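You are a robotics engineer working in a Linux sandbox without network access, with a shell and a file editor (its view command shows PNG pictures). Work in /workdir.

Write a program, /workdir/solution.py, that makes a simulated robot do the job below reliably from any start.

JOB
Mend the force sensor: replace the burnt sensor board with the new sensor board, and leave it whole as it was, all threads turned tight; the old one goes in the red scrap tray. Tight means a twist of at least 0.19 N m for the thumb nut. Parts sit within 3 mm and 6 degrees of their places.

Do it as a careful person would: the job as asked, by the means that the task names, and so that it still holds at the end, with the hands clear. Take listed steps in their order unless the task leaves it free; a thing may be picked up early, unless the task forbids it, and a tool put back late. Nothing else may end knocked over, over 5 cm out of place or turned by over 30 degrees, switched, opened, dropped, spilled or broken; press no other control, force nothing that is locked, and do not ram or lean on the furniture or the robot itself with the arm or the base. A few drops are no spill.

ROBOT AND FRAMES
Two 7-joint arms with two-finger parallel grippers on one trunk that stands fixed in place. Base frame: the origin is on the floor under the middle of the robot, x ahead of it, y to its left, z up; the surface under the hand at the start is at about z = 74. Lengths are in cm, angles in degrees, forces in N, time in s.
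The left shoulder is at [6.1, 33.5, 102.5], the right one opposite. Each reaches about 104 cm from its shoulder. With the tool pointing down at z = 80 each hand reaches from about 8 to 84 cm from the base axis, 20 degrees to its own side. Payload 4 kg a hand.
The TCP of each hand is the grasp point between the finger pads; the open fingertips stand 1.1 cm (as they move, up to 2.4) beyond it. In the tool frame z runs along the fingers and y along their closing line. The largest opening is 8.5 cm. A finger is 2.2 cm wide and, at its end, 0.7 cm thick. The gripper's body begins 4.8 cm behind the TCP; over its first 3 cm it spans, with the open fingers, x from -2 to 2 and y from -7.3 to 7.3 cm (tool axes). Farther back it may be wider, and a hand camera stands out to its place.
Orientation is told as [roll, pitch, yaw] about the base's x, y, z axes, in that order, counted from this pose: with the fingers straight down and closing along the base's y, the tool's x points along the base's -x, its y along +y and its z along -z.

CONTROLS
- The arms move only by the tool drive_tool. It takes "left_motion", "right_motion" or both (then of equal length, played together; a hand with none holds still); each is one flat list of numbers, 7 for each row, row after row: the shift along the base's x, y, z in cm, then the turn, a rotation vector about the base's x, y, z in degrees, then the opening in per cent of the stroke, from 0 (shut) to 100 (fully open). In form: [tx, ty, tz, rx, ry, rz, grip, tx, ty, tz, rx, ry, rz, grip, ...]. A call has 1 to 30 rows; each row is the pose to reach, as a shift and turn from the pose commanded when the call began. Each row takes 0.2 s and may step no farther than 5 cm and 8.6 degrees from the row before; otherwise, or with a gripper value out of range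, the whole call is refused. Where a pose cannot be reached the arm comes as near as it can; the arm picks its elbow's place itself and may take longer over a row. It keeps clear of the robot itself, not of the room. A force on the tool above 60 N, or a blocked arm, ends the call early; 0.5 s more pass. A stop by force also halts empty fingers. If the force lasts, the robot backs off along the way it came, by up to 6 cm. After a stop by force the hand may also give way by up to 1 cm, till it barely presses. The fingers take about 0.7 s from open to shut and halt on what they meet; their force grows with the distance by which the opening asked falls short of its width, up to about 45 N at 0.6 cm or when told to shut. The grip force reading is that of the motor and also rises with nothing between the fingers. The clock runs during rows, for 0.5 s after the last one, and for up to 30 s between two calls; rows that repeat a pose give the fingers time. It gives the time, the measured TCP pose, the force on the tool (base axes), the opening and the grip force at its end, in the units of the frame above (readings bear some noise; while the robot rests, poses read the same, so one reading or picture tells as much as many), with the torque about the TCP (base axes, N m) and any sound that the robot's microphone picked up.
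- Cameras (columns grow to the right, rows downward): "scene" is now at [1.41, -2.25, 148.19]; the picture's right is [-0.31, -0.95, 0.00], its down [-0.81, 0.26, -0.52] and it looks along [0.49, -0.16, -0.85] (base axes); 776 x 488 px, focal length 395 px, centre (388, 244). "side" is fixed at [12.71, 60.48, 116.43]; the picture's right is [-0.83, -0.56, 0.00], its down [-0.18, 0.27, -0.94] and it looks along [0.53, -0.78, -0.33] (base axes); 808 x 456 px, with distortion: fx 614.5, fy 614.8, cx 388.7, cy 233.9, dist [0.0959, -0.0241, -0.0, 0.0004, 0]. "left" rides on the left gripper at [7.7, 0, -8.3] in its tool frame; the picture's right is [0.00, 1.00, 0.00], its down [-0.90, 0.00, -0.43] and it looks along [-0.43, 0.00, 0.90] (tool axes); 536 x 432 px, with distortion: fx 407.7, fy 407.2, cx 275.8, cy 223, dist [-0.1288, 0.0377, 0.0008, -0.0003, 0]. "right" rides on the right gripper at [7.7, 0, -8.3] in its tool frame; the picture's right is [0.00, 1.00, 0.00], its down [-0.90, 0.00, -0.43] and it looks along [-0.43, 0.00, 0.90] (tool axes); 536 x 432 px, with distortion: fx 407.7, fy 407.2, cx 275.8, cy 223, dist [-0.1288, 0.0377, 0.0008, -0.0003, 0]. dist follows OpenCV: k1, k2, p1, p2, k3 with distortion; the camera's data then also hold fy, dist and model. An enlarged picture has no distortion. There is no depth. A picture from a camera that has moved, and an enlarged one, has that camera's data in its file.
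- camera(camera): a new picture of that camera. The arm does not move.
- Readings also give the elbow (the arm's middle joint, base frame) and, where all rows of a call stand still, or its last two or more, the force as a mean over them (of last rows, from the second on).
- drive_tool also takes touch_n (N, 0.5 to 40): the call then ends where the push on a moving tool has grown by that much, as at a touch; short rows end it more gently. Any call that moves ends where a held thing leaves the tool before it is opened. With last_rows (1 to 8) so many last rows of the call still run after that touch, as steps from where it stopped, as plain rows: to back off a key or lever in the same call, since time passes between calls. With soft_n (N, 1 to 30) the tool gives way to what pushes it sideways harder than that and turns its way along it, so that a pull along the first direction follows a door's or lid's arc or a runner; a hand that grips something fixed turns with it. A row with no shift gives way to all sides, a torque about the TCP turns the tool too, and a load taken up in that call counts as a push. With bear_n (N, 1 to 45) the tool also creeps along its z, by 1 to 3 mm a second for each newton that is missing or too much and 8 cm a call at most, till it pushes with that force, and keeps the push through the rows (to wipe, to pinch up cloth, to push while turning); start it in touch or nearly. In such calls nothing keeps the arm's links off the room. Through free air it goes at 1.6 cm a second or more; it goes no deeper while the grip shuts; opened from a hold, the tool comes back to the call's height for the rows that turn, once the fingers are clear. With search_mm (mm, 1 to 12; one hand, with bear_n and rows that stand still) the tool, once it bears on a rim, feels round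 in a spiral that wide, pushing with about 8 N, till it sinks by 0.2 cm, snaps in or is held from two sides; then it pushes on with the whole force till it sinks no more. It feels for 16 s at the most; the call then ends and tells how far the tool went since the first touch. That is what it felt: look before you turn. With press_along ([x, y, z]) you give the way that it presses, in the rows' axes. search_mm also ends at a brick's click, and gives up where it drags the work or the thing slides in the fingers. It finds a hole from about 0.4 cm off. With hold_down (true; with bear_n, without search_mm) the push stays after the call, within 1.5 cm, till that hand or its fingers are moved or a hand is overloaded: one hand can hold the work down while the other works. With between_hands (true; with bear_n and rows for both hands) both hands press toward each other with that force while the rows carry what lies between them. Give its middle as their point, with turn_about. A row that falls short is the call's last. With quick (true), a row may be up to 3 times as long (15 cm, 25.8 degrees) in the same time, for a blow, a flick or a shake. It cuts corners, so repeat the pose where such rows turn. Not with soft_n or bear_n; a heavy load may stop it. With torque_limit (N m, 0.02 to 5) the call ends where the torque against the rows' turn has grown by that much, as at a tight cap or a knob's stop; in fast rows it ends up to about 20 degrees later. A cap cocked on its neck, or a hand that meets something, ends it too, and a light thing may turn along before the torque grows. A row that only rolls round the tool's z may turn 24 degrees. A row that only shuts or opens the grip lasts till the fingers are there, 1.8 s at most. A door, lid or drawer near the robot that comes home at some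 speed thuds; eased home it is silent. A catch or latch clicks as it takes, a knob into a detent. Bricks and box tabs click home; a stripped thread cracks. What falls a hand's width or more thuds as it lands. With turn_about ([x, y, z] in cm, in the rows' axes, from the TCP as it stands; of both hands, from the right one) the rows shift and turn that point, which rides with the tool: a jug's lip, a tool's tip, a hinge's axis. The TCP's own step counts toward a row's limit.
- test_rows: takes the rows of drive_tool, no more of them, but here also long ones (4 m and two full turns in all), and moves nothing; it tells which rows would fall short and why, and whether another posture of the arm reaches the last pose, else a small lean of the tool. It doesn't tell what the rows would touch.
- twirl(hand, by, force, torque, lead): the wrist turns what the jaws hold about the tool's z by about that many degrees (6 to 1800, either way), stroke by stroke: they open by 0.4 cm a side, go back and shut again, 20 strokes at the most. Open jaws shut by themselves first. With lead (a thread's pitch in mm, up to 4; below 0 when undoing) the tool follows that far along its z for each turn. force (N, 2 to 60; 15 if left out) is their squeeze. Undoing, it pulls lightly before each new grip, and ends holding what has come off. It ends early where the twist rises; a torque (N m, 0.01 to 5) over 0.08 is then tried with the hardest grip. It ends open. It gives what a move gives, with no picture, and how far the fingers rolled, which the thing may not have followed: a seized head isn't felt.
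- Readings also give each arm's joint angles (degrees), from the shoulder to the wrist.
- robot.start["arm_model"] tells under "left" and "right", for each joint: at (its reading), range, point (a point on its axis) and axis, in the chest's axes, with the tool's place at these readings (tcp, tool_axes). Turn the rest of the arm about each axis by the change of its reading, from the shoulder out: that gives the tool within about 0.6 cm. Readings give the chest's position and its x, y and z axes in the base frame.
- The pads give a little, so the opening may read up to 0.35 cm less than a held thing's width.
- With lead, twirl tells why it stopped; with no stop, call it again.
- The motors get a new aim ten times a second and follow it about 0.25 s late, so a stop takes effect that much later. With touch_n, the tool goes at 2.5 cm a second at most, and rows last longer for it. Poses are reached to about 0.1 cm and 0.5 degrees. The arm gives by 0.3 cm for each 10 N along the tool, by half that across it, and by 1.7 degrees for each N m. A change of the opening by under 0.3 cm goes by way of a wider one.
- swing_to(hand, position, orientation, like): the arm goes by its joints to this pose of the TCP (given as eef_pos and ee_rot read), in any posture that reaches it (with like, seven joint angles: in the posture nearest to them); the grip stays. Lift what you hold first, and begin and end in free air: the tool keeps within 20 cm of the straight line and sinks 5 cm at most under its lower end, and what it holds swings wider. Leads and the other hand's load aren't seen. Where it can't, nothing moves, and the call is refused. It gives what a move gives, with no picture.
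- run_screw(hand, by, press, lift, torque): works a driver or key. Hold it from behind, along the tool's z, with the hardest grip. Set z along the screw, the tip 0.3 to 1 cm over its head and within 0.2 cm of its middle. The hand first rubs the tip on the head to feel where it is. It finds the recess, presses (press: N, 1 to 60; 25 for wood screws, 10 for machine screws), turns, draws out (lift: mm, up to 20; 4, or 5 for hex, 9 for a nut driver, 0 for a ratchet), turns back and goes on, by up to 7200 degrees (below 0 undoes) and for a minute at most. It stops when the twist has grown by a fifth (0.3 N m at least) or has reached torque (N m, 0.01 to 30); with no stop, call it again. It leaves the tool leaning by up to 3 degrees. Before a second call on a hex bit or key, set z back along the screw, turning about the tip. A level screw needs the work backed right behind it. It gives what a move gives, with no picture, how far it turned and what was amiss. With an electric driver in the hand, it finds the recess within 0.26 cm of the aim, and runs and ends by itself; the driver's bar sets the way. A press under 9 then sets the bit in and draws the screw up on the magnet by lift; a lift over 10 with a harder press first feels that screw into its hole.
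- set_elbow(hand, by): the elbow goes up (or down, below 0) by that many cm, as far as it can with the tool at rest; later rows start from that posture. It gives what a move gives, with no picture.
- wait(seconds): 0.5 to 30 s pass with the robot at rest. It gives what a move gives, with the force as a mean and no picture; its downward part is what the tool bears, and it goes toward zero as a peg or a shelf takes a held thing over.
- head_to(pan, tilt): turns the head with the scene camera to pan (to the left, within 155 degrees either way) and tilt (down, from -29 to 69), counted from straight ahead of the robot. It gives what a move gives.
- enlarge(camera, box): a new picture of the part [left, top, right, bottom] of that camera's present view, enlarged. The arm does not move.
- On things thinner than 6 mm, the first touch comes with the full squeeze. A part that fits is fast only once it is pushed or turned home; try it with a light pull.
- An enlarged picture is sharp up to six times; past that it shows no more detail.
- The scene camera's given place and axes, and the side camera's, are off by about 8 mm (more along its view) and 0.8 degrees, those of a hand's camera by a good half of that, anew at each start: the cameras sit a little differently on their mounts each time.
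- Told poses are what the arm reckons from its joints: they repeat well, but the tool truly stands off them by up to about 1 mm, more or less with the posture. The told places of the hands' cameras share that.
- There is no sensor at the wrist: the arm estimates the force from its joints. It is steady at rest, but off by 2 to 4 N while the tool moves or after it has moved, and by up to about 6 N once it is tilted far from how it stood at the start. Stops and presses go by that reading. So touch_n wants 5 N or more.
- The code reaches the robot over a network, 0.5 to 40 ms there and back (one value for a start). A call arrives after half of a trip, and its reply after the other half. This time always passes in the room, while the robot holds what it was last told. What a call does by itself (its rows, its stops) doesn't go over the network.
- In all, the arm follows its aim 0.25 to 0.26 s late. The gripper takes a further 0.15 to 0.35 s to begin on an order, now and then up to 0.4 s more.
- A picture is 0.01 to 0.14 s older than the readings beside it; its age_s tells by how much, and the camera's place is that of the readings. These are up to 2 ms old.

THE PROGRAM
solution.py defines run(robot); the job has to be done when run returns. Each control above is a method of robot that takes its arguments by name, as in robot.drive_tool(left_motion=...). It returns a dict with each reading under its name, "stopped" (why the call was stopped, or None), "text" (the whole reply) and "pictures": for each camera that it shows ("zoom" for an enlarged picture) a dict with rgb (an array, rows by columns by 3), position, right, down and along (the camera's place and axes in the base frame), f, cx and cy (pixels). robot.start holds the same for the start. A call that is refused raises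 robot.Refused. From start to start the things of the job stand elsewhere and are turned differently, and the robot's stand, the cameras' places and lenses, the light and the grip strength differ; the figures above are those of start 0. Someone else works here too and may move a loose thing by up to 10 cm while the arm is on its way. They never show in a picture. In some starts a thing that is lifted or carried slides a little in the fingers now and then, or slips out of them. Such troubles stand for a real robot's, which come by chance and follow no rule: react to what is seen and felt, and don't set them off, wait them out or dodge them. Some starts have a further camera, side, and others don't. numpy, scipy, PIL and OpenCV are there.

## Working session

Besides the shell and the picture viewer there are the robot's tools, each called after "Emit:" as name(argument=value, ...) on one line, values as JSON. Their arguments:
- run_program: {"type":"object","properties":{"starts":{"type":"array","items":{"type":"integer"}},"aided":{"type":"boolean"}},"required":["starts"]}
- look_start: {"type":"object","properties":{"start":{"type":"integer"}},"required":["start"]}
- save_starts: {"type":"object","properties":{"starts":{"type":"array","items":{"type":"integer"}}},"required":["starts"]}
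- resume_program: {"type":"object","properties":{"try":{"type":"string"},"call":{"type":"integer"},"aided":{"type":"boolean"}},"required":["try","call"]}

Start 0 reads:
time_s: 0.0
left_eef_pos: [44.66, 10.79, 108.75]
left_ee_rot: [-0.1, 0.1, -0.1]
left_force: [0.0, 0.0, 0.0]
left_ft_torque: [0.0, 0.0, 0.0]
left_width: 8.53
left_finger_force: 0.0
left_joint angles: [14.7, 20.0, -22.3, 76.0, 7.4, 85.5, 143.6]
left_elbow: [19.89, 29.99, 142.09]
right_eef_pos: [45.44, -29.82, 108.53]
right_ee_rot: [0.0, -0.1, 0.0]
right_force: [0.0, 0.0, 0.0]
right_ft_torque: [0.0, 0.0, 0.0]
right_width: 8.53
right_finger_force: 0.3
right_joint angles: [-44.8, 31.2, -82.3, 84.7, 30.9, 90.5, 144.1]
right_elbow: [20.29, -48.69, 138.8]
chest position: [-0.01, -0.0, 102.49]
chest axes: [[1.0, -0.0002, 0.0], [0.0002, 1.0, 0.0], [0.0, 0.0, 1.0]]
head pan, tilt: [-17.8, 58.7]
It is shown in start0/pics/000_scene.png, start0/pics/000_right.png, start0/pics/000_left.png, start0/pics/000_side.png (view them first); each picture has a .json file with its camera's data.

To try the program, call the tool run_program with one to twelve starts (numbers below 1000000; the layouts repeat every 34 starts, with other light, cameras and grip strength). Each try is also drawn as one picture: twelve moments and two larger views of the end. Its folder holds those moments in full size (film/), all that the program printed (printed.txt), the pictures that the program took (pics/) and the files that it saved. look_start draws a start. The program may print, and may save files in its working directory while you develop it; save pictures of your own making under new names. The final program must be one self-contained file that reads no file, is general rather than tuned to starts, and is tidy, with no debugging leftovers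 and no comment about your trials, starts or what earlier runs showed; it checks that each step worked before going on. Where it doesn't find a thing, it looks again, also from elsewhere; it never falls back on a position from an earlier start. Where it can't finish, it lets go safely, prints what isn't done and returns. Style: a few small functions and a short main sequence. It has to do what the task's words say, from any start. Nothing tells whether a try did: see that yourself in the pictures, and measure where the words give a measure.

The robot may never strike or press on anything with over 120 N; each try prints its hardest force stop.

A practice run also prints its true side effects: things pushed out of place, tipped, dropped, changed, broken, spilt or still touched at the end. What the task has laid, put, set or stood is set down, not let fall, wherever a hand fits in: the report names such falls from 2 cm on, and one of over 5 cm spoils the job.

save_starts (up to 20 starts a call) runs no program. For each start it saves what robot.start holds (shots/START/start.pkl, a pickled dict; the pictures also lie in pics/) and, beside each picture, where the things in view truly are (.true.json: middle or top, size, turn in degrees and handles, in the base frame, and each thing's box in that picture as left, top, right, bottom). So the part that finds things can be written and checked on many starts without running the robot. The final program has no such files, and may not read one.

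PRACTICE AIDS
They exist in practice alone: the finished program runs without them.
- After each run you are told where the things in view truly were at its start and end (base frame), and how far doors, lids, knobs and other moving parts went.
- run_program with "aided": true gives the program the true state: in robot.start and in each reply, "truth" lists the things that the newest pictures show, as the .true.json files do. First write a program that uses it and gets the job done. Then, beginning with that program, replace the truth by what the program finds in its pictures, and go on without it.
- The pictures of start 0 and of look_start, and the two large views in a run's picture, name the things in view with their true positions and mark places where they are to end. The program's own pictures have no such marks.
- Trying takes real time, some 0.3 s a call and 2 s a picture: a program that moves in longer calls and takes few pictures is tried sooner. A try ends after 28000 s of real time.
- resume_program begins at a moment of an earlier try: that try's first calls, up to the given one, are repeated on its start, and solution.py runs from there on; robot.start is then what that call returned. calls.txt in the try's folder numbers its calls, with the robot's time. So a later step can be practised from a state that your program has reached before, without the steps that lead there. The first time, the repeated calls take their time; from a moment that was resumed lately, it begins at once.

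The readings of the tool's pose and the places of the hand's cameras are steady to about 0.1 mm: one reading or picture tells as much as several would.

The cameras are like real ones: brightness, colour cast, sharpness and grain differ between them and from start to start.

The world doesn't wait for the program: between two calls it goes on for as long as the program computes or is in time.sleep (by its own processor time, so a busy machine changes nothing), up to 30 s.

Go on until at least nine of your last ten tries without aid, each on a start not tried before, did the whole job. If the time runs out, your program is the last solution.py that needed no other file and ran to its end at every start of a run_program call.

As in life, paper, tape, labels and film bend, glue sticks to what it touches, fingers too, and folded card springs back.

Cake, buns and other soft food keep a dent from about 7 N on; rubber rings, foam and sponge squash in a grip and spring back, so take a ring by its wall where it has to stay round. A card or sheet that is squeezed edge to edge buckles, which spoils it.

```bash
cd /workdir && ls -laR . | head -50 && cat start0/pics/*.json
```

```text
.:
total 16
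drwxr-xr-x  4 agent agent 4096 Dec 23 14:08 .
drwxr-xr-x 22 root  root  4096 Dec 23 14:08 ..
drwxr-xr-x  2 agent agent 4096 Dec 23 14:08 pics
drwxr-xr-x  3 agent agent 4096 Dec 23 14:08 start0

./pics:
total 8
drwxr-xr-x 2 agent agent 4096 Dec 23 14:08 .
drwxr-xr-x 4 agent agent 4096 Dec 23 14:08 ..

./start0:
total 12
drwxr-xr-x 3 agent agent 4096 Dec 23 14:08 .
drwxr-xr-x 4 agent agent 4096 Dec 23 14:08 ..
drwxr-xr-x 2 agent agent 4096 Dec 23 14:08 pics

./start0/pics:
total 1636
drwxr-xr-x 2 agent agent   4096 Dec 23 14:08 .
drwxr-xr-x 3 agent agent   4096 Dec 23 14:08 ..
-rw-r--r-- 1 agent agent    274 Jan  1  1970 000_left.json
-rw-r--r-- 1 agent agent 250830 Jan  1  1970 000_left.png
-rw-r--r-- 1 agent agent    272 Jan  1  1970 000_right.json
-rw-r--r-- 1 agent agent 330722 Jan  1  1970 000_right.png
-rw-r--r-- 1 agent agent    196 Jan  1  1970 000_scene.json
-rw-r--r-- 1 agent agent 563072 Jan  1  1970 000_scene.png
-rw-r--r-- 1 agent agent    271 Jan  1  1970 000_side.json
-rw-r--r-- 1 agent agent 495894 Jan  1  1970 000_side.png
{"position": [36.97, 10.86, 117.13], "right": [0.0014, 1.0, -0.0001], "down": [0.9029, -0.0012, 0.4298], "along": [0.4298, -0.0007, -0.9029], "f": 407.7, "cx": 275.8, "cy": 223.0, "fy": 407.2, "dist": [-0.1288, 0.0377, 0.0008, -0.0003, 0], "model": "radial", "age_s": 0.028}{"position": [37.67, -29.86, 116.95], "right": [0.001, 1.0, 0.0013], "down": [0.9021, -0.0014, 0.4317], "along": [0.4317, 0.0007, -0.9021], "f": 407.7, "cx": 275.8, "cy": 223.0, "fy": 407.2, "dist": [-0.1288, 0.0377, 0.0008, -0.0003, 0], "model": "radial", "age_s": 0.037}{"position": [1.41, -2.25, 148.19], "right": [-0.3053, -0.9523, 0.0], "down": [-0.8137, 0.2609, -0.5195], "along": [0.4947, -0.1586, -0.8544], "f": 394.8, "cx": 388.0, "cy": 244.0, "age_s": 0.025}{"position":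 [12.71, 60.48, 116.43], "right": [-0.827, -0.5623, 0.0], "down": [-0.184, 0.2706, -0.9449], "along": [0.5313, -0.7814, -0.3272], "f": 614.5, "cx": 388.7, "cy": 233.9, "fy": 614.8, "dist": [0.0959, -0.0241, -0.0, 0.0004, 0], "model": "radial", "age_s": 0.038}
```

View /workdir/start0/pics/000_scene.png

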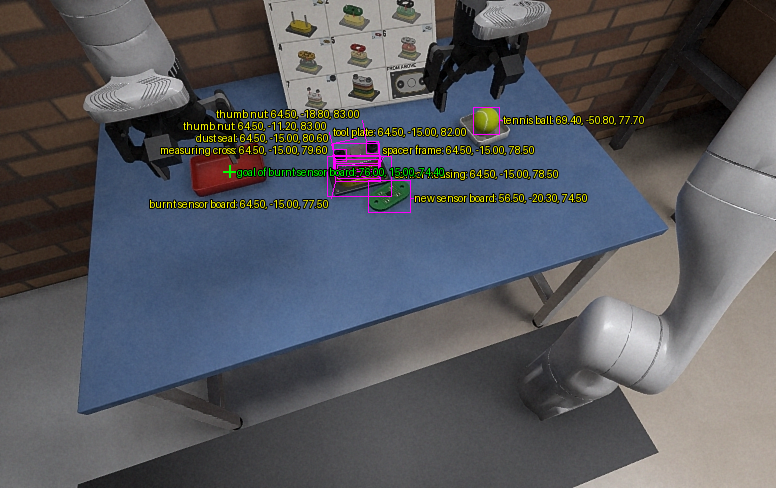

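View /workdir/start0/pics/000_right.png

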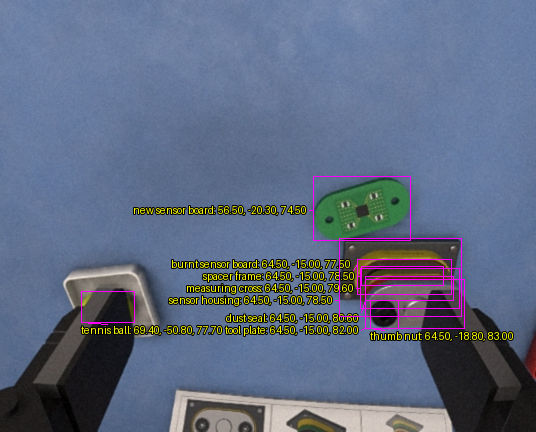

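View /workdir/start0/pics/000_left.png

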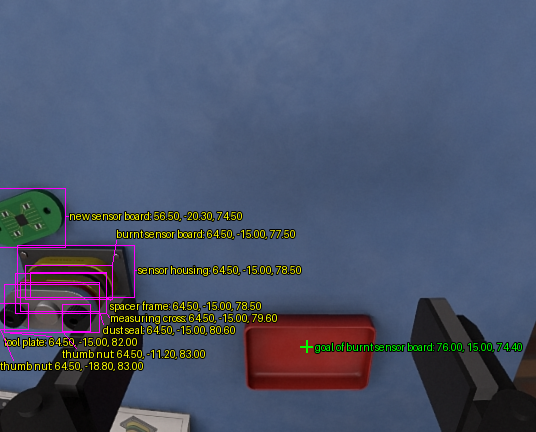

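View /workdir/start0/pics/000_side.png

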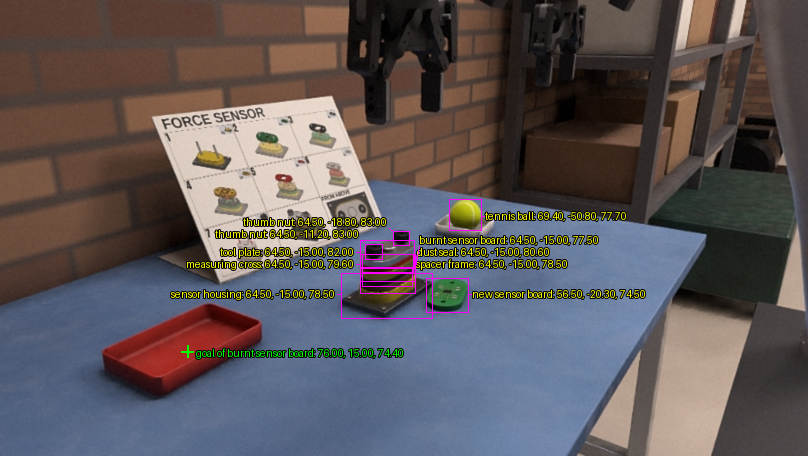

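Emit:
save_starts(starts=[0,1,2,3,4,5,6,7,8,9,10,11,12,13,14,15,16,17,18,19])

```text
shots/0: start.pkl, pics/000_scene.true.json, pics/000_right.true.json, pics/000_left.true.json, pics/000_side.true.json
shots/1: start.pkl, pics/000_scene.true.json, pics/000_right.true.json, pics/000_left.true.json, pics/000_side.true.json
shots/2: start.pkl, pics/000_scene.true.json, pics/000_right.true.json, pics/000_left.true.json, pics/000_side.true.json
shots/3: start.pkl, pics/000_scene.true.json, pics/000_right.true.json, pics/000_left.true.json, pics/000_side.true.json
shots/4: start.pkl, pics/000_scene.true.json, pics/000_right.true.json, pics/000_left.true.json, pics/000_side.true.json
shots/5: start.pkl, pics/000_scene.true.json, pics/000_right.true.json, pics/000_left.true.json, pics/000_side.true.json
shots/6: start.pkl, pics/000_scene.true.json, pics/000_right.true.json, pics/000_left.true.json, pics/000_side.true.json
shots/7: start.pkl, pics/000_scene.true.json, pics/000_right.true.json, pics/000_left.true.json, pics/000_side.true.json
shots/8: start.pkl, pics/000_scene.true.json, pics/000_right.true.json, pics/000_left.true.json, pics/000_side.true.json
shots/9: start.pkl, pics/000_scene.true.json, pics/000_right.true.json, pics/000_left.true.json, pics/000_side.true.json
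shots/10: start.pkl, pics/000_scene.true.json, pics/000_right.true.json, pics/000_left.true.json, pics/000_side.true.json
shots/11: start.pkl, pics/000_scene.true.json, pics/000_right.true.json, pics/000_left.true.json, pics/000_side.true.json
shots/12: start.pkl, pics/000_scene.true.json, pics/000_right.true.json, pics/000_left.true.json, pics/000_side.true.json
shots/13: start.pkl, pics/000_scene.true.json, pics/000_right.true.json, pics/000_left.true.json, pics/000_side.true.json
shots/14: start.pkl, pics/000_scene.true.json, pics/000_right.true.json, pics/000_left.true.json, pics/000_side.true.json
shots/15: start.pkl, pics/000_scene.true.json, pics/000_right.true.json, pics/000_left.true.json, pics/000_side.true.json
shots/16: start.pkl, pics/000_scene.true.json, pics/000_right.true.json, pics/000_left.true.json, pics/000_side.true.json
shots/17: start.pkl, pics/000_scene.true.json, pics/000_right.true.json, pics/000_left.true.json, pics/000_side.true.json
shots/18: start.pkl, pics/000_scene.true.json, pics/000_right.true.json, pics/000_left.true.json, pics/000_side.true.json
shots/19: start.pkl, pics/000_scene.true.json, pics/000_right.true.json, pics/000_left.true.json, pics/000_side.true.json
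```

```bash
cd /workdir && ls shots/0 shots/0/pics; cat shots/0/pics/000_scene.true.json; echo; cat shots/1/pics/000_scene.true.json; python3 -c "
import pickle
d=pickle.load(open('shots/0/start.pkl','rb'))
for k,v in d.items():
    if k=='pictures':
        for c,p in v.items(): print(c,{a:(b if a!='rgb' else b.shape) for a,b in p.items()})
    else: print(k,repr(v))
"; nproc; free -g; python3 -c "import cv2,scipy,numpy;print(cv2.__version__,scipy.__version__,numpy.__version__)"; pip list 2>/dev/null
```

```text
shots/0:
pics
start.pkl

shots/0/pics:
000_left.json
000_left.png
000_left.true.json
000_right.json
000_right.png
000_right.true.json
000_scene.json
000_scene.png
000_scene.true.json
000_side.json
000_side.png
000_side.true.json
{"time_s": 0.0, "things": [{"name": "new sensor board", "centre": [56.5, -20.3, 74.5], "size": [11.0, 5.8, 1.0], "yaw": 108.0, "tilt": 0, "foot_top_z": [74.0, 75.0], "box": [368, 180, 410, 212]}, {"name": "spacer frame", "centre": [64.5, -15.0, 78.5], "size": [10.4, 5.2, 1.0], "yaw": -90.0, "tilt": 0, "foot_top_z": [78.0, 79.0], "box": [337, 165, 379, 178]}, {"name": "measuring cross", "centre": [64.5, -15.0, 79.6], "size": [11.0, 5.8, 1.2], "yaw": -90.0, "tilt": 0, "foot_top_z": [79.0, 80.2], "box": [334, 155, 380, 176]}, {"name": "dust seal", "centre": [64.5, -15.0, 80.6], "size": [10.4, 5.2, 0.9], "yaw": -90.0, "tilt": 0, "foot_top_z": [80.2, 81.1], "box": [335, 159, 378, 171]}, {"name": "tool plate", "centre": [64.5, -15.0, 82.0], "size": [10.8, 5.6, 1.8], "yaw": -90.0, "tilt": 0, "foot_top_z": [81.1, 82.9], "box": [333, 143, 379, 169]}, {"name": "thumb nut", "centre": [64.5, -11.2, 83.0], "size": [2.6, 2.6, 1.8], "yaw": -90.0, "tilt": 0, "foot_top_z": [82.1, 83.9], "box": [333, 149, 346, 161]}, {"name": "thumb nut", "centre": [64.5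, -18.8, 83.0], "size": [2.6, 2.6, 1.8], "yaw": -90.0, "tilt": 0, "foot_top_z": [82.1, 83.9], "box": [366, 141, 378, 153]}, {"name": "burnt sensor board", "centre": [64.5, -15.0, 77.5], "size": [11.0, 5.8, 1.0], "yaw": -90.0, "tilt": 0, "foot_top_z": [77.0, 78.0], "box": [335, 163, 380, 181]}, {"name": "red scrap tray", "top": [76.0, 15.0, 74.4], "size": [15.8, 10.3], "yaw": -90.0}, {"name": "sensor housing", "centre": [64.5, -15.0, 78.5], "size": [14.0, 8.4, 9.0], "yaw": -90.0, "tilt": 0, "foot_top_z": [74.0, 83.0], "box": [327, 156, 391, 196]}, {"name": "tennis ball", "centre": [69.4, -50.8, 77.7], "size": [6.6, 6.6, 6.6], "yaw": -82.0, "tilt": 0, "foot_top_z": [74.4, 81.0], "box": [473, 107, 499, 134]}]}
{"time_s": 0.0, "things": [{"name": "new sensor board", "centre": [62.2, -21.7, 74.5], "size": [11.0, 5.8, 1.0], "yaw": 172.0, "tilt": 0, "foot_top_z": [74.0, 75.0], "box": [452, 257, 475, 292]}, {"name": "spacer frame", "centre": [69.5, -5.0, 78.5], "size": [10.4, 5.2, 1.0], "yaw": -90.0, "tilt": 0, "foot_top_z": [78.0, 79.0], "box": [382, 249, 417, 253]}, {"name": "measuring cross", "centre": [69.5, -5.0, 79.6], "size": [11.0, 5.8, 1.2], "yaw": -90.0, "tilt": 0, "foot_top_z": [79.0, 80.2], "box": [379, 239, 421, 251]}, {"name": "dust seal", "centre": [69.5, -5.0, 80.6], "size": [10.4, 5.2, 0.9], "yaw": -90.0, "tilt": 0, "foot_top_z": [80.2, 81.1], "box": [381, 242, 419, 247]}, {"name": "tool plate", "centre": [69.5, -5.0, 82.0], "size": [10.8, 5.6, 1.8], "yaw": -90.0, "tilt": 0, "foot_top_z": [81.1, 82.9], "box": [380, 227, 421, 245]}, {"name": "thumb nut", "centre": [69.5, -1.2, 83.0], "size": [2.6, 2.6, 1.8], "yaw": -90.0, "tilt": 0, "foot_top_z": [82.1, 83.9], "box": [381, 227, 391, 237]}, {"name": "thumb nut", "centre": [69.5, -8.8, 83.0], "size": [2.6, 2.6, 1.8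], "yaw": -90.0, "tilt": 0, "foot_top_z": [82.1, 83.9], "box": [410, 227, 420, 237]}, {"name": "burnt sensor board", "centre": [69.5, -5.0, 77.5], "size": [11.0, 5.8, 1.0], "yaw": -90.0, "tilt": 0, "foot_top_z": [77.0, 78.0], "box": [380, 246, 420, 256]}, {"name": "red scrap tray", "top": [81.0, 25.0, 74.4], "size": [15.8, 10.3], "yaw": -90.0}, {"name": "tennis ball", "centre": [76.7, -38.5, 77.7], "size": [6.6, 6.6, 6.6], "yaw": -116.0, "tilt": 0, "foot_top_z": [74.4, 81.0], "box": [503, 217, 528, 238]}, {"name": "white dish", "centre": [76.7, -38.5, 75.2], "size": [10.0, 10.0, 2.4], "yaw": -116.0, "tilt": 0, "foot_top_z": [74.0, 76.4], "box": [493, 215, 534, 250]}, {"name": "sensor housing", "centre": [69.5, -5.0, 78.5], "size": [14.0, 8.4, 9.0], "yaw": -90.0, "tilt": 0, "foot_top_z": [74.0, 83.0], "box": [374, 241, 426, 266]}, {"name": "red scrap tray", "centre": [81.0, 25.0, 75.5], "size": [17.0, 11.5, 3.0], "yaw": -90.0, "tilt": 0, "foot_top_z": [74.0, 77.0], "box": [264, 207, 327, 241]}]}stopped None
text 'time_s: 0.0\nleft_eef_pos: [44.66, 10.79, 108.75]\nleft_ee_rot: [-0.1, 0.1, -0.1]\nleft_force: [0.0, 0.0, 0.0]\nleft_ft_torque: [0.0, 0.0, 0.0]\nleft_width: 8.53\nleft_finger_force: 0.0\nleft_joint angles: [14.7, 20.0, -22.3, 76.0, 7.4, 85.5, 143.6]\nleft_elbow: [19.89, 29.99, 142.09]\nright_eef_pos: [45.44, -29.82, 108.53]\nright_ee_rot: [0.0, -0.1, 0.0]\nright_force: [0.0, 0.0, 0.0]\nright_ft_torque: [0.0, 0.0, 0.0]\nright_width: 8.53\nright_finger_force: 0.3\nright_joint angles: [-44.8, 31.2, -82.3, 84.7, 30.9, 90.5, 144.1]\nright_elbow: [20.29, -48.69, 138.8]\nchest position: [-0.01, -0.0, 102.49]\nchest axes: [[1.0, -0.0002, 0.0], [0.0002, 1.0, 0.0], [0.0, 0.0, 1.0]]\nhead pan, tilt: [-17.8, 58.7]'
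time_s 0.0
left_eef_pos [44.66, 10.79, 108.75]
left_ee_rot [-0.1, 0.1, -0.1]
left_force [0.0, 0.0, 0.0]
left_ft_torque [0.0, 0.0, 0.0]
left_width 8.53
left_finger_force 0.0
left_joint angles [14.7, 20.0, -22.3, 76.0, 7.4, 85.5, 143.6]
left_elbow [19.89, 29.99, 142.09]
right_eef_pos [45.44, -29.82, 108.53]
right_ee_rot [0.0, -0.1, 0.0]
right_force [0.0, 0.0, 0.0]
right_ft_torque [0.0, 0.0, 0.0]
right_width 8.53
right_finger_force 0.3
right_joint angles [-44.8, 31.2, -82.3, 84.7, 30.9, 90.5, 144.1]
right_elbow [20.29, -48.69, 138.8]
chest position [-0.01, -0.0, 102.49]
chest axes [[1.0, -0.0002, 0.0], [0.0002, 1.0, 0.0], [0.0, 0.0, 1.0]]
head pan, tilt [-17.8, 58.7]
scene {'position': array([  1.41,  -2.25, 148.19]), 'right': array([-0.3053, -0.9523,  0.    ]), 'down': array([-0.8137,  0.2609, -0.5195]), 'along': array([ 0.4947, -0.1586, -0.8544]), 'f': 394.8, 'cx': 388.0, 'cy': 244.0, 'age_s': 0.025, 'rgb': (488, 776, 3)}
right {'position': array([ 37.67, -29.86, 116.95]), 'right': array([0.001 , 1.    , 0.0013]), 'down': array([ 0.9021, -0.0014,  0.4317]), 'along': array([ 4.317e-01,  7.000e-04, -9.021e-01]), 'f': 407.7, 'cx': 275.8, 'cy': 223.0, 'fy': 407.2, 'dist': array([-0.1288,  0.0377,  0.0008, -0.0003,  0.    ]), 'model': 'radial', 'age_s': 0.037, 'rgb': (432, 536, 3)}
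left {'position': array([ 36.97,  10.86, 117.13]), 'right': array([ 1.4e-03,  1.0e+00, -1.0e-04]), 'down': array([ 0.9029, -0.0012,  0.4298]), 'along': array([ 4.298e-01, -7.000e-04, -9.029e-01]), 'f': 407.7, 'cx': 275.8, 'cy': 223.0, 'fy': 407.2, 'dist': array([-0.1288,  0.0377,  0.0008, -0.0003,  0.    ]), 'model': 'radial', 'age_s': 0.028, 'rgb': (432, 536, 3)}
side {'position': array([ 12.71,  60.48, 116.43]), 'right': array([-0.827 , -0.5623,  0.    ]), 'down': array([-0.184 ,  0.2706, -0.9449]), 'along': array([ 0.5313, -0.7814, -0.3272]), 'f': 614.5, 'cx': 388.7, 'cy': 233.9, 'fy': 614.8, 'dist': array([ 0.0959, -0.0241, -0.    ,  0.0004,  0.    ]), 'model': 'radial', 'age_s': 0.038, 'rgb': (456, 808, 3)}
arm_model {'left': {'at': [14.71, 20.0, -22.33, 75.99, 7.41, 85.46, 143.64], 'range': [[-175.0, 175.0], [-126.0, 126.0], [-175.0, 175.0], [2.0, 145.0], [-175.0, 175.0], [-117.0, 117.0], [-175.0, 175.0]], 'point': [[6.0, 33.0, -12.84], [6.14, 33.52, 0.0], [13.26, 32.31, 19.77], [19.85, 29.97, 39.62], [36.2, 17.13, 38.05], [44.69, 10.84, 37.2], [44.66, 10.82, 20.46]], 'axis': [[0.0, 0.0, -1.0], [0.2539, 0.9672, 0.0], [0.3309, -0.0868, 0.9397], [0.5801, 0.8041, -0.1299], [0.8023, -0.5916, -0.0795], [0.5934, 0.8049, -0.0013], [-0.001, -0.0009, -1.0]], 'slides': [False, False, False, False, False, False, False], 'tcp': [44.65, 10.8, 6.25], 'tool_axes': [[-1.0, 0.0007, 0.001], [0.0007, 1.0, -0.0009], [-0.001, -0.0009, -1.0]]}, 'right': {'at': [-44.81, 31.15, -82.34, 84.7, 30.86, 90.54, 144.09], 'range': [[-175.0, 175.0], [-126.0, 126.0], [-175.0, 175.0], [2.0, 145.0], [-175.0, 175.0], [-117.0, 117.0], [-175.0, 175.0]], 'point': [[6.0, -33.0, -12.84], [5.62, -33.38, 0.0], [12.89, -41.5, 18.0], [20.29, -48.73, 36.33], [36.85, -36.07, 36.88], [45.42, -29.84, 36.99], [45.43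, -29.82, 20.24]], 'axis': [[0.0, 0.0, 1.0], [0.7048, 0.7094, 0.0], [-0.367, 0.3646, -0.8558], [-0.5078, 0.6923, 0.5127], [-0.81, -0.5864, -0.0105], [-0.5864, 0.81, -0.0002], [-0.001, -0.0005, 1.0]], 'slides': [False, False, False, False, False, False, False], 'tcp': [45.44, -29.82, 6.04], 'tool_axes': [[-1.0, 0.0001, -0.001], [0.0001, 1.0, 0.0005], [0.001, 0.0005, -1.0]]}}
2
               total        used        free      shared  buff/cache   available
Mem:               3           0           3           0           0           3
Swap:              0           0           0
4.12.0 1.16.1 2.3.5
```

Emit:
save_starts(starts=[20,21,22,23,24,25,26,27,28,29,30,31,32,33])

```text
shots/20: start.pkl, pics/000_scene.true.json, pics/000_right.true.json, pics/000_left.true.json, pics/000_side.true.json
shots/21: start.pkl, pics/000_scene.true.json, pics/000_right.true.json, pics/000_left.true.json, pics/000_side.true.json
shots/22: start.pkl, pics/000_scene.true.json, pics/000_right.true.json, pics/000_left.true.json, pics/000_side.true.json
shots/23: start.pkl, pics/000_scene.true.json, pics/000_right.true.json, pics/000_left.true.json, pics/000_side.true.json
shots/24: start.pkl, pics/000_scene.true.json, pics/000_right.true.json, pics/000_left.true.json, pics/000_side.true.json
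shots/25: start.pkl, pics/000_scene.true.json, pics/000_right.true.json, pics/000_left.true.json, pics/000_side.true.json
shots/26: start.pkl, pics/000_scene.true.json, pics/000_right.true.json, pics/000_left.true.json, pics/000_side.true.json
shots/27: start.pkl, pics/000_scene.true.json, pics/000_right.true.json, pics/000_left.true.json, pics/000_side.true.json
shots/28: start.pkl, pics/000_scene.true.json, pics/000_right.true.json, pics/000_left.true.json, pics/000_side.true.json
shots/29: start.pkl, pics/000_scene.true.json, pics/000_right.true.json, pics/000_left.true.json, pics/000_side.true.json
shots/30: start.pkl, pics/000_scene.true.json, pics/000_right.true.json, pics/000_left.true.json, pics/000_side.true.json
shots/31: start.pkl, pics/000_scene.true.json, pics/000_right.true.json, pics/000_left.true.json, pics/000_side.true.json
shots/32: start.pkl, pics/000_scene.true.json, pics/000_right.true.json, pics/000_left.true.json, pics/000_side.true.json
shots/33: start.pkl, pics/000_scene.true.json, pics/000_right.true.json, pics/000_left.true.json, pics/000_side.true.json
```

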